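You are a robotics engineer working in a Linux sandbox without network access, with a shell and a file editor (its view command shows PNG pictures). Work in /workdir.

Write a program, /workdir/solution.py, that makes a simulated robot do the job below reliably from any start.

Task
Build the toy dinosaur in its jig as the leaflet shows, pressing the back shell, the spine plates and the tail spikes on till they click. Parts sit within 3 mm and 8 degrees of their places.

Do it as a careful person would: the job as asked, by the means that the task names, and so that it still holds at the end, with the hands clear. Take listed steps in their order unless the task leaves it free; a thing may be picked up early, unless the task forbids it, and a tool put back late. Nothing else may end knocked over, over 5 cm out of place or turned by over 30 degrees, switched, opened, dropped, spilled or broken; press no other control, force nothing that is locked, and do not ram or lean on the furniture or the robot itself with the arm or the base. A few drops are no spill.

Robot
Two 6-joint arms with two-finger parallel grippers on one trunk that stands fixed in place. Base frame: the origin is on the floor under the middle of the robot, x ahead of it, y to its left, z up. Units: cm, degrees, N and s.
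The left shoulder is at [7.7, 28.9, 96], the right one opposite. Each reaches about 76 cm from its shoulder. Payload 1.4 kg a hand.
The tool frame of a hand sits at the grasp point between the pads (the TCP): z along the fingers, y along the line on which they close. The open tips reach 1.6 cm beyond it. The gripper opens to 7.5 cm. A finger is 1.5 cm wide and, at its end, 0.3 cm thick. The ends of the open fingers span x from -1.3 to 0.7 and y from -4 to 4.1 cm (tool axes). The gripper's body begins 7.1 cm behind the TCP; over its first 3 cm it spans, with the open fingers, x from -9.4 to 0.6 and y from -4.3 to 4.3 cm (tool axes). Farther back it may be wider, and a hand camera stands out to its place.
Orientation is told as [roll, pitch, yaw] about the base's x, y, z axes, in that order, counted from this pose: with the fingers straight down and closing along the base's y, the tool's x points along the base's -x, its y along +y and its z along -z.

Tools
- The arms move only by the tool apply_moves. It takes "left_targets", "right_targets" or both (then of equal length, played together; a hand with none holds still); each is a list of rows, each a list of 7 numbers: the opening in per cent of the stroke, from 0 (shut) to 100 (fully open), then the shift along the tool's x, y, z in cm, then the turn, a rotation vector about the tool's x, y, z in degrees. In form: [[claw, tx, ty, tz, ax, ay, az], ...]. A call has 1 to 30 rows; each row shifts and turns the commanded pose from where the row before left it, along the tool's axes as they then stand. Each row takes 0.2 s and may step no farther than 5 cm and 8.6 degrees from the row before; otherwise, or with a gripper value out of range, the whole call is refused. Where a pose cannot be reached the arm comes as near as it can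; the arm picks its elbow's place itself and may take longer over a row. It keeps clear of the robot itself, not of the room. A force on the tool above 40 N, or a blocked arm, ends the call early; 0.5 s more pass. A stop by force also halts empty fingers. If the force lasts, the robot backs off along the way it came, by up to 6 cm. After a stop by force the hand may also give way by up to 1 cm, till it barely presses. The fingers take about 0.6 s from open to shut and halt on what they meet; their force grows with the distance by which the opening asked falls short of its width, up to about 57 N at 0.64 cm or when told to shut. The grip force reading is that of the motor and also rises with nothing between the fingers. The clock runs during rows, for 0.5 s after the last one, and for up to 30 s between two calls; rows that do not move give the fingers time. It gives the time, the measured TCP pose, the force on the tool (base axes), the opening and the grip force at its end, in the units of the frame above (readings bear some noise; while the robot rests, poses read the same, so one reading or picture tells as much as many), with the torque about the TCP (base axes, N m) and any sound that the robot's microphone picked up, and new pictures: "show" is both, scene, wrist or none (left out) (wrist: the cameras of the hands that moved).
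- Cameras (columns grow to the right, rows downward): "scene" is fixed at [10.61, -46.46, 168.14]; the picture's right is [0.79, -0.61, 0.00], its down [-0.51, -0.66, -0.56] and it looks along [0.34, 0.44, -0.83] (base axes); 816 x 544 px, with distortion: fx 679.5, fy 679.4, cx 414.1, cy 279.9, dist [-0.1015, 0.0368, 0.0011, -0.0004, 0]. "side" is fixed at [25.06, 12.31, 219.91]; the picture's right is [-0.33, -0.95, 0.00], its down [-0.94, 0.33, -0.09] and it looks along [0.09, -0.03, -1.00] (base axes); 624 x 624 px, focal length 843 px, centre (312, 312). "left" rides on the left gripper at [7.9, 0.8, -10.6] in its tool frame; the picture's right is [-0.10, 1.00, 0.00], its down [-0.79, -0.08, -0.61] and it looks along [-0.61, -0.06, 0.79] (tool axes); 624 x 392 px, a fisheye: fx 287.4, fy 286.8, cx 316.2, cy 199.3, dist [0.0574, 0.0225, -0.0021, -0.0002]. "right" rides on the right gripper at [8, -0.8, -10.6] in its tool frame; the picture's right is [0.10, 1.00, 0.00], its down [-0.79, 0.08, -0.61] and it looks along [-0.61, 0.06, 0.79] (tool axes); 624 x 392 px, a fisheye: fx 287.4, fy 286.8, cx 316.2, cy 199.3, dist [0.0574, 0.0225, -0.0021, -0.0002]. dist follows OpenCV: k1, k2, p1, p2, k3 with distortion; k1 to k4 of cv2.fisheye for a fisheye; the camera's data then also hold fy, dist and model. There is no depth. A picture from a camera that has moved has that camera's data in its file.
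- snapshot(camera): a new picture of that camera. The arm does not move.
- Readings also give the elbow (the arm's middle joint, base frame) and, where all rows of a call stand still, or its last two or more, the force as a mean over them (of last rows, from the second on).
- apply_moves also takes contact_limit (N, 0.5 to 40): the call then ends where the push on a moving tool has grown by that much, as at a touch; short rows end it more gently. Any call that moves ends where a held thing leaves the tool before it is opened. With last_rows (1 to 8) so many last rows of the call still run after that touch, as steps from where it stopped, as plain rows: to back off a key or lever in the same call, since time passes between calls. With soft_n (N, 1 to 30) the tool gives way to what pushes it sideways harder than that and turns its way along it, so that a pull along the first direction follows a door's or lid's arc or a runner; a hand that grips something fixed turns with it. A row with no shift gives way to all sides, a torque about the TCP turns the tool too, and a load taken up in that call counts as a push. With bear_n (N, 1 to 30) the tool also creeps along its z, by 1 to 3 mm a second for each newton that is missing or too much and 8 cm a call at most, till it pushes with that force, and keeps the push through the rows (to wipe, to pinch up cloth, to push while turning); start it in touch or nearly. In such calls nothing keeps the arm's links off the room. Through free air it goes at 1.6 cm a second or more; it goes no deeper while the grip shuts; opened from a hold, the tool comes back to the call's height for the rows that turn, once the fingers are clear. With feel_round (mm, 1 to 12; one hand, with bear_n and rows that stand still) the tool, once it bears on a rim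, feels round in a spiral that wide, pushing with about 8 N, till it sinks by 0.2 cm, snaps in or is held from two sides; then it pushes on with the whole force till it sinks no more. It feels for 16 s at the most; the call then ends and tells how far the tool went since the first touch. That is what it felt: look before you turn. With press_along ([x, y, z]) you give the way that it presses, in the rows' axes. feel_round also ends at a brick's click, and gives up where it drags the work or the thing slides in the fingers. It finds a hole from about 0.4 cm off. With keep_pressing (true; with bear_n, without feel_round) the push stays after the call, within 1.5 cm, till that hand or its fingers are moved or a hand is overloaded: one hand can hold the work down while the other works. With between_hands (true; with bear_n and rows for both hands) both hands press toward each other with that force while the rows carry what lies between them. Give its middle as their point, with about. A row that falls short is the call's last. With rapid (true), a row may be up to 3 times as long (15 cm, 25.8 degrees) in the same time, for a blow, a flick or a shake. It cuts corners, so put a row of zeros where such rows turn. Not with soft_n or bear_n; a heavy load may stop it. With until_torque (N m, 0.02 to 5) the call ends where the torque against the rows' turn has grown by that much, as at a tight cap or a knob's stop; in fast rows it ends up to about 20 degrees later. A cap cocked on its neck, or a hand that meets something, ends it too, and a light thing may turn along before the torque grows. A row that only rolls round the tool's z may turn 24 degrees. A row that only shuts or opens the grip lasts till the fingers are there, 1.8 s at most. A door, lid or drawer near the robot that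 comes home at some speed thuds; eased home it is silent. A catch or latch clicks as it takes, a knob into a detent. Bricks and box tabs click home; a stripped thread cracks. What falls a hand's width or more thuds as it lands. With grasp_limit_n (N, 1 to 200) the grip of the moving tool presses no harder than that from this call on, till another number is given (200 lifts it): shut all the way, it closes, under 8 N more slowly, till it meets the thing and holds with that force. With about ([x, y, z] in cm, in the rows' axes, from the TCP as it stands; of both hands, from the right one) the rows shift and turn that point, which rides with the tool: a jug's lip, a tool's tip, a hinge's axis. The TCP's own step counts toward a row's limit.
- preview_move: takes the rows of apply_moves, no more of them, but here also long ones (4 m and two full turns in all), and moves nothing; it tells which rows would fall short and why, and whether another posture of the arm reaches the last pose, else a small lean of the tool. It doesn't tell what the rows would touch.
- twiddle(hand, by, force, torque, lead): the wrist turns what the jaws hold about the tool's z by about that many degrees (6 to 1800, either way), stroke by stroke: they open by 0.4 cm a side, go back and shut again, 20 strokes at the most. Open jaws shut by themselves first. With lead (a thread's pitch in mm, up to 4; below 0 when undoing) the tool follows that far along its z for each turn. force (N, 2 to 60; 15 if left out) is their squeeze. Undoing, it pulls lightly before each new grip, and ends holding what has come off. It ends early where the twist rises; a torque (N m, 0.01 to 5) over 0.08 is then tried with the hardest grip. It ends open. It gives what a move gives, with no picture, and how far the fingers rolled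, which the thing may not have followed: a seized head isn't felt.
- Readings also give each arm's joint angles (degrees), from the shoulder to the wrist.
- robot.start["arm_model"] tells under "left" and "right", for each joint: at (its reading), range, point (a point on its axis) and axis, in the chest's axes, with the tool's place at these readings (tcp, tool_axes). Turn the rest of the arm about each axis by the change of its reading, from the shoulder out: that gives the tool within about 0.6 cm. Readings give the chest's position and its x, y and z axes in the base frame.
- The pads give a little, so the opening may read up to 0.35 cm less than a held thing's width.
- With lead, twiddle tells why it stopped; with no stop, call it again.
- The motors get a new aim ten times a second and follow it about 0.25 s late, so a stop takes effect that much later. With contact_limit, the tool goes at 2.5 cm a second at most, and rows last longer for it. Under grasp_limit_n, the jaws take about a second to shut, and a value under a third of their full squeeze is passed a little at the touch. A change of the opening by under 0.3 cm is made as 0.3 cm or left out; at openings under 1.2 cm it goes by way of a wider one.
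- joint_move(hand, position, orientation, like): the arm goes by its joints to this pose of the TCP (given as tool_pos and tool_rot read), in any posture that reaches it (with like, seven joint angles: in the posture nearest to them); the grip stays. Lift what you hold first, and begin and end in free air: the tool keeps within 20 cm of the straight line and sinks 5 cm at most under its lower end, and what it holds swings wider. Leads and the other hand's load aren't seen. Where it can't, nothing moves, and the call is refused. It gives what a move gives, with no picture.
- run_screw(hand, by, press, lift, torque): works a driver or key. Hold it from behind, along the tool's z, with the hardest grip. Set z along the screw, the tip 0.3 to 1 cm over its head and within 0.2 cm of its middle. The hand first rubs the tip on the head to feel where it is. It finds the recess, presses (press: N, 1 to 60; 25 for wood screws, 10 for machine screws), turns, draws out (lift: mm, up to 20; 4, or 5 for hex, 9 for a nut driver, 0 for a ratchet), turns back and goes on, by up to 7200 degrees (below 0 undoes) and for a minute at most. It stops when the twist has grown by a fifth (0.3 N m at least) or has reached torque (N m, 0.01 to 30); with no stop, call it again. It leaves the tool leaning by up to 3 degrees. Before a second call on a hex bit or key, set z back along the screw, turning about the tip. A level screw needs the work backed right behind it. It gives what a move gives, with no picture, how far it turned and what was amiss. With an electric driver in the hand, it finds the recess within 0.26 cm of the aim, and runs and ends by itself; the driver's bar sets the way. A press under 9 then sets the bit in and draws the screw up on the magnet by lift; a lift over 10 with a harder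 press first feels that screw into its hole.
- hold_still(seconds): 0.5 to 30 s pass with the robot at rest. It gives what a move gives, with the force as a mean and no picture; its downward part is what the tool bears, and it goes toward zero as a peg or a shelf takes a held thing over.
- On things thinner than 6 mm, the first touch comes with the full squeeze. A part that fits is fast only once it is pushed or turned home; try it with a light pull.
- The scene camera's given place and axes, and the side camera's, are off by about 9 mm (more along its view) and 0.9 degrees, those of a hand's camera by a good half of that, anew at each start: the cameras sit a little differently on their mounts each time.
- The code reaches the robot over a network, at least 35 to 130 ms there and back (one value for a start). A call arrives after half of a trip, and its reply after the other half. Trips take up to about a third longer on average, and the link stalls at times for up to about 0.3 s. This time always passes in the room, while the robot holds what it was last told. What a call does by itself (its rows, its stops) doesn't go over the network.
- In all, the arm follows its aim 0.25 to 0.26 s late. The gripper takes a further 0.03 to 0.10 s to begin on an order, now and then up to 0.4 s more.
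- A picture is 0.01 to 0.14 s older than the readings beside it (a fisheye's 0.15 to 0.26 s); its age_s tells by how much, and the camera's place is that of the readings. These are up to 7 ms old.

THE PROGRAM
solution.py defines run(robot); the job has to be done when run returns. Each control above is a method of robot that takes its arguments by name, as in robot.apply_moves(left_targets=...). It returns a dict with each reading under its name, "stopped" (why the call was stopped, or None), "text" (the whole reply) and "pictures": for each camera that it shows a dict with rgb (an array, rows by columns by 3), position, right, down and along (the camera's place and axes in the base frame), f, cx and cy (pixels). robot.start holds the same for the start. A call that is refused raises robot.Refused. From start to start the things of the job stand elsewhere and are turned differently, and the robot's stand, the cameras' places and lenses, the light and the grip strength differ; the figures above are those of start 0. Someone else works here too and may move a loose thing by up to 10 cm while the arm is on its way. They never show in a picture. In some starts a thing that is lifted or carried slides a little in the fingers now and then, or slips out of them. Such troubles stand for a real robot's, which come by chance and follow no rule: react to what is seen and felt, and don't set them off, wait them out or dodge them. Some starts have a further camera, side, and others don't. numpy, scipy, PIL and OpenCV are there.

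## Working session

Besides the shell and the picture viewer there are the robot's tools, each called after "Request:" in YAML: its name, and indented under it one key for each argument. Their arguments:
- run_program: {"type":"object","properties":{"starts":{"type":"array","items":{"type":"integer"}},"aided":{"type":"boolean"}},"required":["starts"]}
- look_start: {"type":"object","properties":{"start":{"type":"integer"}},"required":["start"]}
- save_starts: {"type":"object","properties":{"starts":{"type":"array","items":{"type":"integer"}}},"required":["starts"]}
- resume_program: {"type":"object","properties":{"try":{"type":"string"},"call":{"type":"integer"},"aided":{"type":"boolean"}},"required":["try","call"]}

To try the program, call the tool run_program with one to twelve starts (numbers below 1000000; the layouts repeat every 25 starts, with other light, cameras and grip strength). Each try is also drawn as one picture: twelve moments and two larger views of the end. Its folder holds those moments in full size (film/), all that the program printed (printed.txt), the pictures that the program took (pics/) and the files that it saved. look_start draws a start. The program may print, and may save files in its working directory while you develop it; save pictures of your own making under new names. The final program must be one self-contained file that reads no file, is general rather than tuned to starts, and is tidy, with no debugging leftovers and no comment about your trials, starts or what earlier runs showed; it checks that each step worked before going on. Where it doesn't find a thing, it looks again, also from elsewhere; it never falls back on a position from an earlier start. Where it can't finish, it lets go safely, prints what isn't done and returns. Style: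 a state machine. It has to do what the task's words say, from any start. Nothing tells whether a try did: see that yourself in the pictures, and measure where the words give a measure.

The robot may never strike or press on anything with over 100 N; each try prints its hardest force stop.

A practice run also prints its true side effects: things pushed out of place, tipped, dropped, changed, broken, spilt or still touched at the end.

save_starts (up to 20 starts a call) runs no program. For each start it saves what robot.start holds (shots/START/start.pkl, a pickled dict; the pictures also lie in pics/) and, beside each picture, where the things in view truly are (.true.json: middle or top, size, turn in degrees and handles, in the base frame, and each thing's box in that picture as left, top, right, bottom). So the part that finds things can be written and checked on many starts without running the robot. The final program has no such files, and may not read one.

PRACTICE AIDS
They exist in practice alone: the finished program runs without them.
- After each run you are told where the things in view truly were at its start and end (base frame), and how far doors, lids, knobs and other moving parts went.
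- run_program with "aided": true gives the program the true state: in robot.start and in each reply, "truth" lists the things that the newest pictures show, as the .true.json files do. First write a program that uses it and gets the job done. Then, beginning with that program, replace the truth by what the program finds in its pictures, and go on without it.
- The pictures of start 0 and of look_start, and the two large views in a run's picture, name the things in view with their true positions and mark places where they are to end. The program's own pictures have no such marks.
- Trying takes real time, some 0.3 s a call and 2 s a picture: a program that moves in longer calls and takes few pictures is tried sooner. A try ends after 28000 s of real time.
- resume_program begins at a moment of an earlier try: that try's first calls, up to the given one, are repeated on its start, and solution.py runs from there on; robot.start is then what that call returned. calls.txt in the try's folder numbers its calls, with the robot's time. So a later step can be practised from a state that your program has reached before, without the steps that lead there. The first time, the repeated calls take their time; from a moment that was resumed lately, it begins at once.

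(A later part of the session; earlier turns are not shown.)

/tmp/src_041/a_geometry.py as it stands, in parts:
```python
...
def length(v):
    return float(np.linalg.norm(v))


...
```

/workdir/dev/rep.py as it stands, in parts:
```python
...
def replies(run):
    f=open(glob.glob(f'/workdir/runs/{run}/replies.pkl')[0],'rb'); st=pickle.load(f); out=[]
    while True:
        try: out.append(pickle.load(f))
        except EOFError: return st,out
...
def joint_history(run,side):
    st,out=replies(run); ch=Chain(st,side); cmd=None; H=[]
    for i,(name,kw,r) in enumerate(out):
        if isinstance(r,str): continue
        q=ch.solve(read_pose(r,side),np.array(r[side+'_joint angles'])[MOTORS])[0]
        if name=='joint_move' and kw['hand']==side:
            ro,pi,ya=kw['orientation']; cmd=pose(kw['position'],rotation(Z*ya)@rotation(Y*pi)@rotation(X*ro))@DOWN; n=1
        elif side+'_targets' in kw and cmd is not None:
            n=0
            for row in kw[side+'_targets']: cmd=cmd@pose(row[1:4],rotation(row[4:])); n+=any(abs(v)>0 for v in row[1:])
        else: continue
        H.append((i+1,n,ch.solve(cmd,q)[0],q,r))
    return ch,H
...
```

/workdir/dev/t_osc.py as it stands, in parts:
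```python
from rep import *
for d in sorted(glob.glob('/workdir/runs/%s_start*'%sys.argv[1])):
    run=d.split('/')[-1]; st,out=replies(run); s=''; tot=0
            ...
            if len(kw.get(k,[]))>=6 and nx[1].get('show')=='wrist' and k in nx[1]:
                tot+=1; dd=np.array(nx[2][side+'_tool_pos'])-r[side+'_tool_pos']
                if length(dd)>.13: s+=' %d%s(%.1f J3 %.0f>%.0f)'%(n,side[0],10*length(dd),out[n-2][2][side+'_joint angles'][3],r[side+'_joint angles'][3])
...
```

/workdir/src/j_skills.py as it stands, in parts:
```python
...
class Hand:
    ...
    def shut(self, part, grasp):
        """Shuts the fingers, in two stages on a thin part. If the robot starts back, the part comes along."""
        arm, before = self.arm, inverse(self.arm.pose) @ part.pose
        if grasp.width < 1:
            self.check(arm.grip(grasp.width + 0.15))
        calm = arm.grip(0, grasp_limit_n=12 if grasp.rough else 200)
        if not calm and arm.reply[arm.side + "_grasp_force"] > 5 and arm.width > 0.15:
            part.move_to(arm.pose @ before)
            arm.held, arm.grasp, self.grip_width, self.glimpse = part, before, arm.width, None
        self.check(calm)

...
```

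View /workdir/v/a.png

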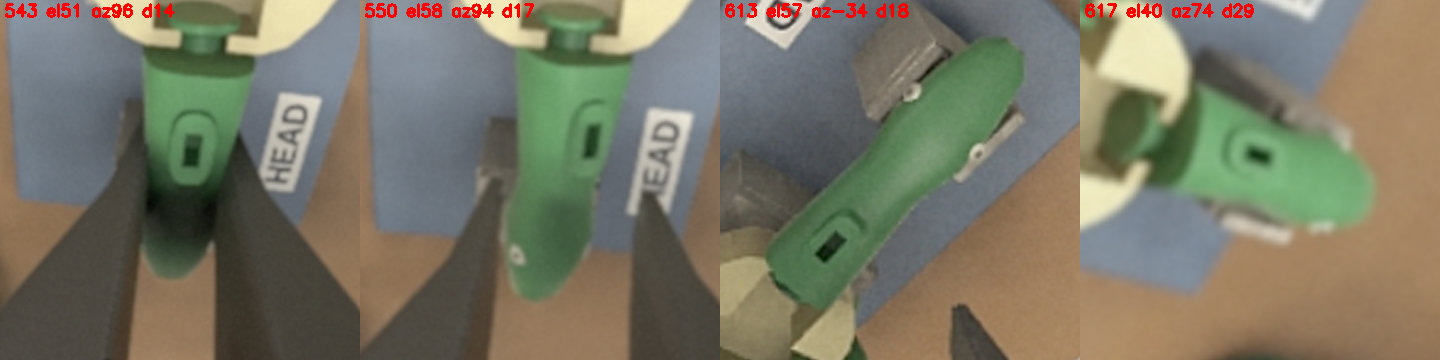

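```bash
cd /workdir/dev; cat > t_rel.py <<'E'
from rep import *
A=[]
for d in sorted(glob.glob('/workdir/runs/%s_start*'%sys.argv[1])):
    run=d.split('/')[-1]; st,out=replies(run)
    for n in range(2,len(out)-3):
        if any(isinstance(o[2],str) for o in out[n-2:n+3]): continue
        for side in('left','right'):
            k=side+'_targets'; kw=out[n-1][1]
            if k in kw and kw[k][0][0]>0 and out[n-2][2][side+'_grasp_force']>10 and out[n-2][2][side+'_width']>.2:
                P=np.array([o[2][side+'_tool_pos'] for o in out[n-2:n+2]]); A.append(np.r_[int(run[-2:]),n,out[n-2][2][side+'_width'],[f(p-P[0]) for p in P[1:] for f in(lambda v:length(v[:2]),lambda v:v[2])]])
A=np.array(A); print(len(A))
for name,m in(('plates',A[:,2]<.6),('others',A[:,2]>=.6)):
    print(name,m.sum()); print(np.percentile(A[m,3:],[1,10,50,90,99],axis=0).round(2))
E
python3 t_rel.py 041
```

```text
254
plates 99
[[ 0.   -0.33  0.   -0.54  0.03 -0.29]
 [ 0.01 -0.15  0.02 -0.35  0.07 -0.1 ]
 [ 0.04 -0.01  0.06 -0.05  0.15  0.37]
 [ 0.13  0.04  0.17  0.01  0.35  0.9 ]
 [ 0.19  0.06  0.32  0.09  0.56  1.15]]
others 155
[[ 0.01 -0.46  0.01 -0.79  0.02 -0.69]
 [ 0.01 -0.18  0.01 -0.29  0.05 -0.01]
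 [ 0.04 -0.03  0.05 -0.06  0.18  0.35]
 [ 0.1   0.01  0.17  0.    0.38  0.67]
 [ 0.26  0.05  0.44  0.05  0.65  0.97]]
```

```bash
cd /workdir; grep -H "slipped out\|has slid" runs/0{32,33,34,38,41}_start*/log.txt | sed 's/runs.//; s/.log.txt//; s/_start/ /' | cut -c1-80; cat ex/exp13.py; cat ex/exp7.py
```

```text
032 26:1381 1406s MISHAP the small plate has slid in the fingers
032 28:79 122s MISHAP the belly has slid in the fingers
032 28:549 592s MISHAP the head slipped out
032 28:1245 1348s MISHAP the large plate has slid in the fingers
032 28:1248 1358s MISHAP the large plate slipped out
032 29:1488 1673s MISHAP the small plate has slid in the fingers
032 31:394 415s MISHAP the head has slid in the fingers
032 31:1659 1723s MISHAP the spike has slid in the fingers
032 33:911 1098s MISHAP the small plate has slid in the fingers
032 33:1027 1234s MISHAP the medium plate has slid in the fingers
032 33:1854 2136s MISHAP the small plate has slid in the fingers
032 46:1807 2017s MISHAP the small plate has slid in the fingers
033 31:2004 2235s MISHAP the spike has slid in the fingers
034 39:1375 1512s MISHAP the spike has slid in the fingers
034 41:1325 1466s MISHAP the spike has slid in the fingers
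034 42:1348 1597s MISHAP the small plate has slid in the fingers
034 43:74 134s MISHAP the belly has slid in the fingers
034 43:505 627s MISHAP the tail slipped out
034 43:1479 1828s MISHAP the spike has slid in the fingers
034 45:711 861s MISHAP the medium plate has slid in the fingers
034 47:81 137s MISHAP the belly has slid in the fingers
038 48:466 562s MISHAP the head has slid in the fingers
038 49:540 572s MISHAP the head slipped out
038 50:1412 1641s MISHAP the spike has slid in the fingers
038 50:1616 1944s MISHAP the spike has slid in the fingers
038 51:2009 2574s MISHAP the spike has slid in the fingers
038 52:1835 2056s MISHAP the spike has slid in the fingers
038 53:652 705s MISHAP the back has slid in the fingers
038 53:1135 1222s MISHAP the small plate has slid in the fingers
038 54:554 658s MISHAP the head has slid in the fingers
038 54:1368 1546s MISHAP the spike has slid in the fingers
038 55:1628 1933s MISHAP the spike has slid in the fingers
038 55:2069 2548s MISHAP the spike has slid in the fingers
038 56:376 414s MISHAP the head has slid in the fingers
038 57:1152 1256s MISHAP the large plate has slid in the fingers
038 57:1347 1490s MISHAP the large plate has slid in the fingers
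038 58:2132 2549s MISHAP the spike has slid in the fingers
038 58:2229 2704s MISHAP the spike has slid in the fingers
038 59:77 125s MISHAP the belly has slid in the fingers
038 59:655 870s MISHAP the back has slid in the fingers
041 62:554 620s MISHAP the back slipped out
041 64:729 806s MISHAP the medium plate has slid in the fingers
041 65:907 1017s MISHAP the large plate has slid in the fingers
041 67:1401 1555s MISHAP the small plate has slid in the fingers
041 67:1516 1702s MISHAP the small plate has slid in the fingers
041 67:2355 2951s MISHAP the small plate has slid in the fingers
041 67:2432 3037s MISHAP the small plate has slid in the fingers
041 68:1442 1600s MISHAP the spike has slid in the fingers
041 70:250 296s MISHAP the leg has slid in the fingers
041 71:2088 2560s MISHAP the spike has slid in the fingers


LIMIT = 600
def experiment(b):
    sc = b.scene
    plate = [p for p in sc.parts if p.name == 'small plate'][0]; home = plate.site
    pl = Planner(sc, b.arms, plate, grasps_of(plate.name)); m = pl.move(pl.costs(plate.pose, home), home, plate.pose)
    b.park(m.arm.partner); hand = b.hands[m.arm]
    hand.take(plate, m.grasp); hand.glimpse = None; hand.insert(home, m.pose)
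    spike = [p for p in sc.parts if p.name == 'spike'][0]
    pl = Planner(sc, b.arms, spike, grasps_of('spike')); m = pl.move(pl.costs(spike.pose), None, spike.pose)
    b.park(m.arm.partner); b.hands[m.arm].take(spike, m.grasp)
    return b.finish
Builder.choose = experiment


LIMIT = 3200
```

```bash
cd /workdir && wc -l src/*.py && cat build.sh && cat src/j_skills.py
```

```text
   208 src/a_geometry.py
    50 src/b0_paints.py
   243 src/b1_models.py
    69 src/b2_leaflet.py
   284 src/c_fitting.py
    89 src/d_kinematics.py
   266 src/e_arm.py
   148 src/f_routes.py
   228 src/g_scene.py
   144 src/h_finding.py
   301 src/i_planning.py
   416 src/j_skills.py
   222 src/k_builder.py
  2668 total
cd /workdir; cat src/*.py > solution.py; [ -n "$1" ] && cat "$@" >> solution.py; python3 -c "import ast;ast.parse(open('/workdir/solution.py').read())"; wc -l solution.py


# ---------------------------------------------------------------- skills

# Where the tries at a site begin, ahead and across of where it is seen.
FEELERS = np.array([(-0.04, 0), (-0.15, 0), (-0.06, 0), (-0.1, 0.12), (-0.1, -0.12), (-0.3, 0), (0.1, 0),
                    (-0.1, 0.22), (-0.1, -0.22)])
LIGHT_PUSH = 2.5
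PRESSES = np.array([7, 13, 17, 20, 23, 26, 29, 32])
STALL = 0.35  # how far the command may run on without a tool that is not held up


class Mishap(Exception):
    """Something did not go as planned."""


class Upset(Mishap):
    """A part has moved, through no fault of the plan."""


class Stuck(Mishap):
    """A part can't be placed the way it is held."""


class Hand:
    """The things that one arm does with parts, each checked by eye or by feel."""

    def __init__(self, arm, scene):
        self.arm, self.scene = arm, scene
        self.grip_width = self.glimpse = None
        self.lead = np.zeros(3)
        self.trace = []  # dev

    def check(self, arrived):
        arm, part = self.arm, self.arm.held
        if part is not None and arm.width < min(0.5 * self.grip_width, self.grip_width - 0.15):
            arm.held = None
            self.scene.forget(part)
            raise Upset(f"the {part.name} slipped out")
        if not arrived:
            raise Mishap(arm.reply["stopped"] or "the arm found no way")

    def travel(self, angles):
        route = find_route(self.arm, angles, self.scene)
        self.check(route is not None and self.arm.go(route[1:]))

    def approach(self, goal):
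        angles, miss = self.arm.calibration.solve(goal)
        if miss > 0.1 or room_from_robot(self.arm, angles[None])[0] < 0:
            raise Stuck("the place is out of reach")
        self.travel(angles)

    def slide(self, goal, stride=1.2):
        """Goes straight to a pose in short steps, each of which corrects the last."""
        start, self.lead = self.arm.pose, np.zeros(3)
        count = int(length(twist_between(start, goal)[:3]) / stride) + 1
        for k in range(count):
            self.check(self.arm.step(blend(start, goal, (k + 1) / count)))

    def settle(self, goal, across, upward=0.15, point=(0, 0, 0), tries=6):
        """Steps to the goal till a point of the tool lies this near to where it should."""
        for _ in range(tries):
            miss = twist_between(self.arm.pose, goal, point)
            if length(miss[:2]) < across and abs(miss[2]) < upward and length(miss[3:]) < 1:
                return
            self.check(self.arm.step(goal))

    def creep(self, shift, fix, point):
        """Takes a small step down, and notes how far the command has run on without the tool."""
        arm, before = self.arm, self.arm.pose
        self.check(arm.creep(np.r_[shift, 0, 0, 0], fix, point))
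        moved = twist_between(before, arm.pose, point)[:3]
        self.lead += shift + fix[:3] - moved * [1, 1, 2]
        self.lead[2] = min(self.lead[2], 0)
        if self.lead[2] == 0:
            arm.sag = arm.command - arm.angles - arm.drag * JOINT_FRICTION

    def lower(self, goal, across, point=np.zeros(3), way=Z):
        """Creeps down till a point of the tool is level with its goal. Returns whether nothing stopped it."""
        for _ in range(25):
            miss = twist_between(self.arm.pose, goal, point)
            height = -miss[:3] @ way
            self.trace.append('%.0f,%.0f,%.0f' % tuple(-100 * miss[:3]))  # dev
            if height < 0.04:
                return True
            if -self.lead[2] > STALL * (1.3 if height < 0.35 else 3) or length(self.lead[:2]) > 1.1:
                break
            fix = np.r_[miss[:3] + height * way, 0, 0, miss[5]]
            drop = 0.03 if height < 0.3 and length(fix[:3]) > across else np.clip(0.5 * height, 0.07, 0.5)
            self.creep(-drop * way, 0.6 * fix, point)
        return False

    def touch_down(self, point, depth):
        """Creeps straight down till the tool rests on something, or has sunk this far."""
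        start = self.arm.pose
        while -self.lead[2] < STALL and (sunk := -twist_between(start, self.arm.pose, point)[2]) < depth:
            self.creep(-Z * (0.12 if sunk < 0.3 else 0.2), np.zeros(6), point)

    def bear_down(self, force, point, depth=1.0):
        """Follows a light push down till the tool sinks no more, or has sunk this far."""
        start = self.arm.pose
        for _ in range(5):
            before = self.arm.pose
            self.check(self.arm.push(force, point))
            if twist_between(before, self.arm.pose, point)[2] > -0.06 or -twist_between(start, self.arm.pose, point)[2] > depth:
                return

    def rubbing_axes(self, point):
        """The level directions in which the wrist can drag a point of the tool: forward only, and to both sides."""
        across = unit(self.arm.pose[:3, 1] * [1, 1, 0])
        ahead = np.cross(across, Z)
        return np.array([ahead * np.copysign(1, self.arm.jacobian(point)[2] @ self.arm.swinging(ahead, point)), across])

    def feel(self, point, sway):
        """Rubs a point of the tool forward over a rim, swaying from side to side, till it drops."""
        arm, start, axes = self.arm, self.arm.pose, self.rubbing_axes(point)
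        moved, lag = np.zeros(3), 0.12
        for k in range(1, 9 if sway else 5):
            goal = np.array([(0.055 if sway else 0.08) * k, sway * (-1) ** k]) @ axes
            way = unit((goal - moved) * [1, 1, 0])
            self.check(arm.push(LIGHT_PUSH, point, arm.swinging(goal - moved + lag * way, point)))
            moved = twist_between(start, arm.pose, point)[:3]
            self.trace.append('f%.0f,%.0f,%.0f(%.0f)' % (*(100 * axes @ moved), 100 * moved[2], 100 * lag))  # dev
            if moved[2] < -0.22:
                break
            lag = np.clip(lag + 0.6 * (goal - moved) @ way, 0, 0.6)

    def rise(self, height):
        self.slide(shifted(self.arm.pose, way_up(self.arm.pose) * height), 1.5)

    def look(self, *parts):
        view = self.scene.look(self.arm, *parts)
        if view.quality < 0.25:
            raise Mishap("the camera can't make out where it is")
        return view

    def study(self, part, least_quality=0.4):
        """Looks at a part. What has snapped home is not doubted, nor is what sits in a site and is seen badly."""
        view = self.look(part)
        plain = share_in_sight(part, view.eye, self.scene.bodies(part) + view.blockers) > 0.2
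        plain &= part.site is None or unit(view.eye - part.centre)[2] > 0.25
        if part.root is part and part.quality < least_quality and plain:
            self.scene.forget(part)
            Search(self.scene, [view]).run()
            raise Mishap(f"the {part.name} is not where it should be")
        return view

    def fit_load(self, views, grasp, spread, reaches):
        """The held part's pose in the tool's frame as the views show it, and how well they bear it out."""
        arm, tool = self.arm, self.arm.pose
        part = Part(arm.held.name, tool @ grasp)
        part.prior = (part.pose, stiffness([spread, 0.04, spread], [1, 3 + 4 * spread, 1], tool[:3, :3]))
        bodies = self.scene.bodies(arm.held) + gripper(tool, arm.width)
        quality = support(fit([(view, part) for view in views], [part], bodies, reaches, 200))
        return inverse(tool) @ part.pose, quality

    def load_has_slid(self, view):
        """Whether the hand's own camera sees the held part elsewhere than before. It can't tell just where."""
        glimpse, quality = self.fit_load([view], self.glimpse, 0.2, (12, 6, 3))
        slip = twist_between(self.glimpse, glimpse, self.arm.held.shape.centre)
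        note('  held %.2f' % quality, show(slip), 'w', self.arm.width)  # dev
        return length(slip[:3]) > 0.1 or length(slip[3:]) > 4 or quality < 0.25

    def examine_load(self):
        """Has the other hand look from the side at how the part sits in the fingers."""
        arm, other, centre = self.arm, self.arm.partner, self.arm.held.shape.centre
        routes = (find_route(other, posture, self.scene) for posture in side_viewpoints(other, self.scene)[:8])
        route = next((route for route in routes if route is not None), None)
        if route is None:
            note('  NO SIDE VIEW')  # dev
            return
        self.check(other.go(route[1:]))
        views = [self.scene.look(other), self.scene.look(arm)]
        views[1].trust = 0.1 if arm.held.name in ("spike", *PLATES) else 1
        self.check(other.go(route[-2::-1]))
        down = -way_up(arm.pose) @ arm.pose[:3, :3]
        starts = [twisted(arm.grasp, np.r_[drop * down, turn * Y], carry(arm.grasp, centre))
                  for drop in (0, 0.45, 0.9) for turn in (0, -12, 12)]
        fits = [self.fit_load(views, start, 0.5, (12, 6, 3)) for start in starts]
        grasp = max(fits, key=lambda pair: pair[1] - 0.006 * length(twist_between(arm.grasp, pair[0])[3:]))[0]
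        grasp, quality = self.fit_load(views, grasp, 0.5, (4, 3))
        slip = twist_between(arm.grasp, grasp, ENTRIES[arm.held.name].key)
        note('  EXAMINE', len(views), '%.2f' % quality, show(slip), np.round([q for _, q in fits], 2))  # dev
        slid = length(slip[:3]) > 0.12 or length(slip[3:]) > 4
        if quality > 0.35:
            arm.grasp = blend(arm.grasp, grasp, 1 if slid else 0.4)
        views[1].trust = 1
        self.glimpse = self.fit_load(views[1:], arm.grasp, 0.2, (6, 3))[0]
        if quality > 0.35 and (length(slip[:3]) > 0.3 or length(slip[3:]) > 6):
            raise Upset(f"the {arm.held.name} has slid in the fingers")

    @property
    def hold(self):
        """The grasp that the hand really has."""
        return Grasp(inverse(self.arm.grasp), self.grip_width + 0.1, rough=self.glimpse is None)

    def shut(self, part, grasp):
        """Shuts the fingers, in two stages on a thin part. If the robot starts back, the part comes along."""
        arm, before = self.arm, inverse(self.arm.pose) @ part.pose
        if grasp.width < 1:
            self.check(arm.grip(grasp.width + 0.15))
        calm = arm.grip(0, grasp_limit_n=12 if grasp.rough else 200)
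        if not calm and arm.reply[arm.side + "_grasp_force"] > 5 and arm.width > 0.15:
            part.move_to(arm.pose @ before)
            arm.held, arm.grasp, self.grip_width, self.glimpse = part, before, arm.width, None
        self.check(calm)

    def grab(self, part, grasp):
        """Gets the fingers round a part, and grips it."""
        def above(height):
            tool = part.pose @ grasp.frame
            return shifted(tool, way_up(tool) * height)

        arm, hover = self.arm, hover_height(part, part.pose, grasp, part.site)
        near = max(sunk_depth(part, part.pose, above(0)), 0.8) + 0.5
        arm.grip(grasp.opening)
        self.approach(above(hover))
        if self.scene.review(self.study(part), part):
            raise Upset("something has been moved")
        self.slide(above(near), 2.0)
        self.settle(above(near), 0.2, 0.3)
        self.trace = []  # dev
        self.lower(above(0.5), 0.3, way=way_up(arm.pose))
        self.study(part, 0.2)
        if not self.lower(above(0), 0.08, way=way_up(arm.pose)) and length(twist_between(above(0), arm.pose)[:3]) > 0.35:
            raise Mishap(f"the fingers don't get round the {part.name}")
        note('  lower', *self.trace)  # dev
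        note('  at grasp', show(twist_between(above(0), arm.pose)))  # dev
        if self.lead[2] < -STALL / 2:
            self.relax()
        self.shut(part, grasp)
        note('  width', arm.width, 'of', grasp.width, 'force', arm.reply[arm.side + '_grasp_force'])  # dev
        if not max(0.15, grasp.width - (2.0 if grasp.rough else 0.6)) < arm.width < grasp.width + 0.5:
            self.scene.forget(part)
            raise Mishap(f"the fingers missed the {part.name}")
        view = self.scene.look(arm, part)
        part.move_to(part.pose)
        arm.held, arm.grasp, self.grip_width = part, inverse(arm.pose) @ part.pose, arm.width
        self.glimpse = None if grasp.rough else self.fit_load([view], arm.grasp, 0.2, (6, 3))[0]
        note('  grasp', show(twist_between(inverse(grasp.frame), arm.grasp, part.shape.centre)), '' if grasp.rough else 'glimpse ' + show(twist_between(arm.grasp, self.glimpse, part.shape.centre)))  # dev

    def take(self, part, grasp):
        """Picks a part up."""
        site, hover = part.site, hover_height(part, part.pose, grasp, part.site)
        self.grab(part, grasp)
        if not self.draw_out(site):
            self.let_go(part.pose, site)
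            raise Mishap(f"the {part.name} is jammed")
        self.rise(hover - 1.5)

    def draw_out(self, site):
        """Lifts the held part a little. If what it sat on comes along, puts both back and returns False."""
        start = self.arm.pose
        self.rise(1.5)
        if site is None or site.host is None:
            return True
        host = site.host.part.root
        if not self.scene.has_moved(host, self.look(host), self.arm.pose @ inverse(start)):
            return True
        note('  CAME ALONG')  # dev
        self.slide(start, 0.5)
        return False

    def relax(self):
        """Stops pushing, and stays where it is."""
        self.check(self.arm.go([self.arm.angles], 0))

    def let_go(self, frame, site=None, home=False):
        arm, part, grasp = self.arm, self.arm.held, self.hold
        arm.held = None
        part.move_to(frame if site is None else site.pose, site, home)
        arm.grip(grasp.opening)
        self.relax()
        self.rise(0.6)
        self.rise(hover_height(part, frame, grasp, site) - 0.6)

    def set_down(self, frame):
        """Puts the held part on the mat. The grip is light at the last, so that the part settles before it is free."""
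        def above(height):
            return shifted(frame, Z * height) @ inverse(arm.grasp)

        arm, part, rough = self.arm, self.arm.held, self.hold.rough
        self.approach(above(hover_height(part, frame, self.hold, None)))
        view = self.scene.look(arm)
        if self.scene.review(view, part):
            raise Upset("something has been moved")
        if not rough and self.load_has_slid(view):
            self.examine_load()
        self.slide(above(1.0), 1.5)
        self.lower(above(0), 0.3)
        self.check(arm.grip(0, grasp_limit_n=2))
        self.touch_down(np.zeros(3), 0.35 if part.name == "spike" else 0.15)
        note('  down', show(twist_between(above(0), arm.pose)))  # dev
        self.let_go(frame)
        part.lies_flat = True
        if rough or mismatch(part.name, frame, self.scene.nearest_rest(part))[1] > 5:
            self.scene.forget(part)
        else:
            self.study(part)

    def enter(self, site, twin, offset, doubtful):
        """One try at lowering the held part into a site. Returns whether it went in."""
        def above(height, aside=0.0):
            return shifted(seat() @ pose((aside, 0, height)), shift) @ twin @ inverse(arm.grasp)

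        def seat():
            return levelled(site.pose) if site.snaps and site.kind != "back" else site.pose

        def off_seat():
            return twist_between(seat() @ twin, arm.pose @ arm.grasp, entry.key)

        arm, entry, shift = self.arm, ENTRIES[self.arm.held.name], np.zeros(3)
        hosts = [] if site.host is None else [site.host.part]
        self.approach(above(hover_height(arm.held, site.pose @ twin, self.hold, site), entry.aside))
        view = self.look(*hosts)
        if doubtful or self.hold.rough or self.load_has_slid(view):
            self.examine_load()
        key = carry(arm.grasp, entry.key)
        shift = offset @ self.rubbing_axes(key)
        self.slide(above(entry.gates[0] + 1.3, entry.aside), 1.5)
        self.settle(above(entry.gates[0] + 1.0), 0.15, 0.3, key)
        self.lower(above(entry.gates[0] + 0.4), 0.3, key)
        self.look(*hosts)
        self.trace = []  # dev
        if all(self.lower(above(gate), 0.05, key) for gate in entry.gates):
            self.touch_down(key, entry.gates[-1])
        self.trace = self.trace[-2:] + ['>', show(off_seat()), '%.0f' % (100 * self.lead[2])]  # dev
        if off_seat()[2] > entry.gates[0] + 0.3:
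            note('  enter', *self.trace, 'HIGH')  # dev
            self.relax()
            return False
        if off_seat()[2] > 0.2:
            self.bear_down(LIGHT_PUSH, key, off_seat()[2] + 0.35)
        self.trace.append('b%.0f' % (100 * off_seat()[2]))  # dev
        for _ in entry.gates:
            if off_seat()[2] > entry.inside - 0.05:
                self.feel(key, 0 if site.rolls else 0.11)
                self.bear_down(LIGHT_PUSH, key, off_seat()[2] + 0.35)
        self.trace.append('b%.0f' % (100 * off_seat()[2]))  # dev
        if not site.rolls and 0.2 < off_seat()[2] < entry.gates[-1] - 0.1:
            self.bear_down(2 * LIGHT_PUSH, key, off_seat()[2] + 0.35)
        note('  enter', *self.trace, show(off_seat()), arm.reply[arm.side + '_wrist_force'][2])  # dev
        self.relax()
        self.look(*hosts)
        note('  seat', show(off_seat()), 'axes', self.rubbing_axes(key)[0].round(1))  # dev
        return -0.3 < off_seat()[2] < entry.inside and length(off_seat()[:2]) < entry.leeway

    def insert(self, site, twin):
        """Lowers the held part into a site, presses it home if the grasp allows that, and lets go."""
        arm, part = self.arm, self.arm.held
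        arm.sounds.clear()
        presses = 2 * (site.kind == part.name != "back" and site.snaps)
        for count, offset in enumerate(FEELERS if part.name in ("spike", *PLATES) else (FEELERS - FEELERS[0]) * 0.7):
            inside = self.enter(site, twin, offset, count % 3 == (0 if part.name == "spike" else 2))
            if inside and presses:
                presses, inside = presses - 1, self.press(carry(arm.grasp, ENTRIES[part.name].key))
                self.relax()
            if inside or arm.snapped or not self.draw_out(site):
                break
        else:
            raise Stuck(f"the {part.name} does not go in")
        self.let_go(site.pose @ twin, site, site.kind == part.name and (arm.snapped or not site.snaps))
        self.study(part)

    def press(self, point):
        """Presses down harder and harder till something snaps home, and eases off.

        Returns False if the part can't be in its seat: it slid off, or it bore a push that must have snapped it.
        """
        arm, resting, start, before = self.arm, self.arm.command, self.arm.angles, self.arm.pose
        commands = resting + np.outer(PRESSES, arm.pushing(-Z, point))
        force, slid = 0, False
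        for force, command in zip(PRESSES[room_from_robot(arm, commands) > -0.3], commands):
            if not arm.follow([command] * 2):
                force = 0
                break
            slid = length(twist_between(before, arm.pose, point)[:3]) > 0.7 + 0.04 * force
            if arm.snapped or slid:
                break
        note('  press', force, show(twist_between(before, arm.pose, point)), arm.reply[arm.side + '_wrist_force'], arm.sounds)  # dev
        for share in (0.65, 0.35, 0.12, 0) if force else ():
            self.check(arm.follow([resting + arm.angles - start + arm.pushing(-Z * force * share, point)]))
        return arm.snapped or not slid and force < 23

    def press_in(self, part, grasp):
        """Grips a part that sits loose in its site, and presses it home."""
        arm, site = self.arm, part.site
        arm.sounds.clear()
        self.grab(part, grasp)
        key = carry(arm.grasp, ENTRIES[part.name].key)
        self.bear_down(LIGHT_PUSH, key, 0.3)
        self.press(key)
        self.relax()
        self.let_go(part.pose, site, arm.snapped)
        self.study(part)

    def press_on(self, part, poke):
        """Presses the back shell home with the tips of the shut fingers."""
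        def above(height):
            return shifted(part.pose @ poke.frame, Z * height)

        arm = self.arm
        arm.grip(0, grasp_limit_n=200)
        arm.sounds.clear()
        self.approach(above(HOVER))
        self.study(part)
        self.slide(above(1.2))
        point = carry(inverse(poke.frame), Z * part.shape.bounds[1, 2])
        self.lower(above(0.4), 0.1, point)
        self.touch_down(point, 0.8)
        self.bear_down(LIGHT_PUSH, point, 0.3)
        self.press(point)
        part.site.done = arm.snapped
        self.relax()
        self.rise(HOVER)
        self.study(part)
```

```bash
cd /workdir && cat src/e_arm.py
```

```text
# ---------------------------------------------------------------- arms

JOINT_STIFFNESS = np.radians([8000, 8000, 8000, 1000, 1000, 1000])  # N cm per degree
JOINT_FRICTION = np.array([0.18, 0.78, 0.5, 0.35, 0.3, 0.25])  # degrees by which a joint trails
RELUCTANCE = np.array([0.3, 0.15, 0.2, 0.03, 0.03, 0.03])  # of each joint, to take part in a fine correction
FIX_WEIGHTS = np.array([1, 1, 0.5, 0, 0, 0.2])
GEAR_PLAY = 0.15
STROKE = 7.5
ROW_SHIFT, ROW_TURN, ROW_SWING = 3.5, 8.0, 9.0
BALL_RADII = np.array([5, 6, 5, 4.7, 4.7, 5, 4.6, 4.2, 8, 4.5, 2])
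LINK_BALLS = slice(0, 8)


class Calibration:
    """Where the tool truly is at given joint readings: a Kalman filter on the arm's flaws.

    Each joint has an offset, a passing drift, a flex under gravity and gear play.
    The arm's base and the tool each have a small twist besides.
    """

    DRIFT = np.array([0.1, 0.1, 0.12, 0.2, 0.15, 0.15])

    def __init__(self, chain, base):
        self.chain, self.base, self.tip = chain, base, np.eye(4)
        self.flaws = np.array([np.zeros(6), np.zeros(6), [0, 0.02, 0.015, 0.05, 0.05, 0],
                               [-GEAR_PLAY, 0, 0, 0, -0.07, -0.05]])
        self.covariance = np.diag(np.r_[0.8, 0.8, 0.8, 3, 3, 3, self.DRIFT, 0, 0.01, 0.01, 0.02, 0.02, 0,
                                        0.04, 0, 0, 0, 0.04, 0.04, 2.5, 2.5, 1.2, 0.4, 0.8, 1.5,
                                        0.15, 0.15, 0.15, 0.4, 0.4, 0.4] ** 2)
        self.angles, self.play = chain.home, np.zeros(6)

    def _terms(self, angles):
        tool, points, axes = self.chain.joints(angles)
        masses = np.repeat((tool[..., :3, 3] - 9 * tool[..., :3, 2])[..., None, :], 6, -2)
        masses[..., 1, :] = (masses[..., 1, :] + points[..., 2, :]) / 2
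        load = (axes * np.cross(masses - points, -Z)).sum(-1)
        return np.stack(np.broadcast_arrays(1.0, 1.0, load, self.play), -2)

    def _bend(self, angles):
        return (self.flaws * self._terms(angles)).sum(-2)

    def tool(self, angles):
        return self.base @ self.chain.forward(angles + self._bend(angles)) @ self.tip

    def balls(self, angles):
        """The centres of balls, of BALL_RADII, that cover the arm's links and its hand."""
        tool, points, _ = self.chain.joints(angles + self._bend(angles))
        shoulder, elbow, wrist, motor = np.moveaxis(points[..., 1:5, :], -2, 0)
        hand = np.moveaxis(carry(tool, [(-4.4, 0, -16.6), (-4.4, 0, -7), (0, 0, -1), (8, 0, -10.6)]), -2, 0)
        centres = [(shoulder + elbow) / 2, *np.linspace(elbow, wrist, 5), hand[0] + 6.5 * unit(motor - hand[0]), *hand]
        return carry(self.base, np.stack(centres, -2))

    def solve(self, goal, near=None):
        """Joint readings that put the tool at a pose in the world, and by how much they miss it."""
        bent, miss = self.chain.solve(inverse(self.base) @ goal @ inverse(self.tip), near, self.chain.usable)
        return bent - self._bend(bent - self._bend(bent)), miss

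    def advance(self, angles):
        """Takes in a new reading."""
        moved, self.angles = angles - self.angles, angles
        self.play = np.clip(self.play + moved / GEAR_PLAY, -1, 1)
        keep = np.ones(len(self.covariance))
        keep[6:12] = np.exp(-np.abs(moved) / 10 - 0.02)
        self.flaws[1] *= keep[6:12]
        self.covariance *= np.outer(keep, keep)
        self.covariance[6:12, 6:12] += np.diag(self.DRIFT ** 2 * (1 - keep[6:12] ** 2))

    def _sensitivity(self):
        tool, shoulder = self.tool(self.angles), carry(self.base, self.chain.points[0])
        jacobian = np.kron(np.eye(2), self.base[:3, :3]) @ self.chain.jacobian(self.angles + self._bend(self.angles))[1]
        base = np.eye(6)
        base[:3, 3:] = np.radians(np.cross(np.eye(3), tool[:3, 3] - shoulder)).T
        return np.hstack([*(jacobian * term for term in self._terms(self.angles)), base,
                          np.kron(np.eye(2), tool[:3, :3])])

    def doubt(self):
        """The covariance of the tool's pose."""
        sensitivity = self._sensitivity()
        return sensitivity @ self.covariance @ sensitivity.T

    def learn(self, tool, covariance):
        """Takes in the tool's pose as fitted to a picture, with doubt() as its prior."""
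        doubt = self.doubt()
        gain = self.covariance @ self._sensitivity().T @ np.linalg.inv(doubt)
        self.covariance -= gain @ (doubt - covariance) @ gain.T
        for _ in range(3):
            step = gain @ twist_between(self.tool(self.angles), tool)
            self.flaws += step[:24].reshape(4, 6)
            self.base = twisted(self.base, step[24:30], carry(self.base, self.chain.points[0]))
            self.tip = self.tip @ pose(step[30:33], rotation(step[33:]))


def camera_pose(picture):
    left, _, right = np.linalg.svd(np.array([picture["right"], picture["down"], picture["along"]]).T)
    return pose(picture["position"], left @ right)


class Arm:
    """Moves one hand by its joints and keeps track of where it is and what it holds."""

    def __init__(self, robot, side, base):
        self.robot, self.side = robot, side
        self.chain = Chain(robot.start, side)
        self.calibration = Calibration(self.chain, base)
        self.mount = inverse(read_pose(robot.start, side)) @ camera_pose(robot.start["pictures"][side])
        self.balance = np.zeros(2)
        self.opening = STROKE
        self.held = self.grasp = self.partner = None
        self.sag, self.drag = np.zeros(6), np.zeros(6)
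        self.sounds = []
        self.read(robot.start)
        self.command = self.angles

    @property
    def angles(self):
        return self.calibration.angles

    @property
    def pose(self):
        """The tool's pose in the world, as last seen and carried on by the readings."""
        return self.calibration.tool(self.angles)

    @property
    def beam(self):
        return Body(BEAM, self.calibration.base)

    @property
    def snapped(self):
        return self.sounds[-1:] == ["snap"]

    def read(self, reply):
        self.reply, self.width = reply, reply[self.side + "_width"]
        self.sounds += re.findall("snap|pop", str(reply.get("heard")))
        rough = np.array(reply[self.side + "_joint angles"])[MOTORS]
        self.calibration.advance(self.chain.solve(read_pose(reply, self.side), rough)[0])
        if self.held is not None:
            self.held.pose = self.pose @ self.grasp

    def solve(self, goal):
        return self.calibration.solve(goal, self.angles)[0]

    def follow(self, postures, **options):
        """Commands the joints through these postures. Returns whether they got to the last."""
        rows, reached = [], []
        for posture in np.clip(postures, *self.chain.usable):
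            start = reached[-1] if reached else self.command
            count = 1
            while True:
                between = np.linspace(start, posture, count + 1)
                frames = self.chain.forward(between)
                steps = [inverse(a) @ b for a, b in zip(frames, frames[1:])]
                steps = np.array([np.r_[step[:3, 3], rotation_vector(step[:3, :3])] for step in steps])
                excess = (np.linalg.norm(steps.reshape(-1, 2, 3), axis=2) / [ROW_SHIFT, ROW_TURN]).max()
                excess = max(excess, np.abs(posture - start).max() / count / ROW_SWING)
                if excess <= 1:
                    break
                count = int(count * excess) + 1
            rows += [[100 * self.opening / STROKE, *step] for step in steps.round(5).tolist()]
            reached += list(between[1:])
        for first in range(0, len(rows), 30):
            self.read(self.robot.apply_moves(**{self.side + "_targets": rows[first:first + 30]},
                                             **{"show": "none", **options}))
            self.command = reached[min(first + 30, len(rows)) - 1]
            if self.reply["stopped"] or "out of reach" in self.reply["text"]:
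                self.command = self.angles + (0 if self.reply["stopped"] else self.sag)
                return False
        return True

    def resync(self):
        """In free air, makes the robot's commanded pose the one that is reckoned with here."""
        frame = self.chain.forward(self.command)
        rot = frame @ DOWN
        turns = np.degrees([np.arctan2(rot[2, 1], rot[2, 2]), -np.arcsin(rot[2, 0]), np.arctan2(rot[1, 0], rot[0, 0])])
        self.read(self.robot.joint_move(hand=self.side, position=frame[:3, 3].tolist(), orientation=turns.tolist(),
                                        like=np.insert(self.command, 2, 0).tolist()))

    def line(self, goal):
        """Postures along the straight line from the tool's pose to the goal."""
        twist = twist_between(self.pose, goal)
        count = int(max(length(twist[:3]) / 1.5, length(twist[3:]) / 6)) + 1
        return self.solve(np.array([blend(self.pose, goal, (k + 1) / count) for k in range(count)]))

    def go(self, postures, gain=0.5, **options):
        """Goes through the postures, commanding ahead by what the joints lose to friction and sag."""
        commands, last = [], self.angles
        for posture in postures:
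            self.drag = np.clip(self.drag + (posture - last) / 0.3, -1, 1)
            commands.append(posture + self.sag + self.drag * JOINT_FRICTION)
            last = posture
        arrived = self.follow(commands, **options)
        if arrived:
            self.sag = np.clip(self.sag + gain * (last - self.angles), -4, 4)
        return arrived

    def step(self, goal, **options):
        """Goes straight to a pose in the world."""
        return self.go(self.line(goal), **options)

    def jacobian(self, point):
        """The shift of a point of the tool, and its turn, per degree of each joint, in world axes."""
        tool, jacobian = self.chain.jacobian(self.angles)
        jacobian[:3] += np.radians(np.cross(jacobian[3:].T, tool[:3, :3] @ point)).T
        return np.kron(np.eye(2), self.calibration.base[:3, :3]) @ jacobian

    def fixing(self, twist, point):
        """The turns of the joints, mostly of the wrist's, that shift and yaw a point of the tool a little."""
        jacobian = self.jacobian(point)
        weighted = jacobian.T * FIX_WEIGHTS ** 2
        return np.linalg.solve(weighted @ jacobian + np.diag(RELUCTANCE ** 2), weighted @ twist)

    def creep(self, twist, fix, point):
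        """Moves the command on by a small twist, and by a fix that is left to the wrist.

        Shoulder and elbow stick and slip whenever they reverse, so they are kept going one way.
        """
        step = np.linalg.solve(self.jacobian(point), twist) + self.fixing(fix, point)
        drag, self.drag = self.drag, np.clip(self.drag + step / 0.3, -1, 1)
        return self.follow([self.command + step + (self.drag - drag) * JOINT_FRICTION])

    def pushing(self, force, point):
        """By how much the command must lead the joints to press with a force at a point of the tool."""
        return np.degrees(force @ self.jacobian(point)[:3]) / JOINT_STIFFNESS

    def give(self, postures):
        """For each posture, by how far the command must lead the tool for each newton that it presses down."""
        shifts = self.chain.jacobian(postures)[1][:, :3]
        return np.linalg.norm((shifts * (np.degrees(shifts[:, 2]) / JOINT_STIFFNESS)[:, None]).sum(2), axis=1)

    def swinging(self, shift, point):
        """The turns of the wrist's joints that shift a point of the tool sideways, whatever its height does."""
        jacobian = self.jacobian(point)[[0, 1, 5], 3:] * [[1], [1], [0.2]]
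        turns = np.linalg.solve(jacobian.T @ jacobian + 1e-3 * np.eye(3), jacobian.T @ np.r_[shift[:2], 0])
        return np.r_[0, 0, 0, turns]

    def push(self, force, point, turns=0.0):
        """Pushes straight down with a point of the tool, from wherever it has got to, while joints turn."""
        self.drag = np.clip(self.drag + turns / 0.3, -1, 1)
        goal = self.angles + turns + self.sag + self.drag * JOINT_FRICTION + self.pushing(-Z * force, point)
        return self.follow([(self.command + goal) / 2, goal])

    def grip(self, opening, **options):
        self.opening = float(np.clip(opening, 0, STROKE))
        return self.follow([self.command] * 2, **options)

    def view(self):
        """A new picture, from where the camera is believed to be."""
        self.follow([self.command], show="wrist")
        view = View(self.reply["pictures"][self.side], self.pose @ self.mount, self.balance)
        view.pivot = inverse(self.mount)[:3, 3]
        view.riders, view.screens = gripper(inverse(self.mount), self.width), [self.beam]
        view.prior = (view.pose, np.linalg.inv(self.calibration.doubt()))
        return view

    def calibrate_mount(self):
        """Finds where the camera sits on the hand, from the fingers at several openings."""
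        weights = stiffness(0.5, 0.4)
        for opening in (STROKE, 5.0, 3.0, 1.5):
            self.grip(opening)
            view = self.view()
            view.pose, view.riders, view.screens = self.mount, [], []
            view.prior = (self.mount, weights)
            fingers = gripper(np.eye(4), self.width)
            fit([(view, finger) for finger in fingers[:2]], [view], fingers, (20, 10, 4, 3))
            self.mount, weights = view.pose, np.linalg.inv(view.covariance)
```

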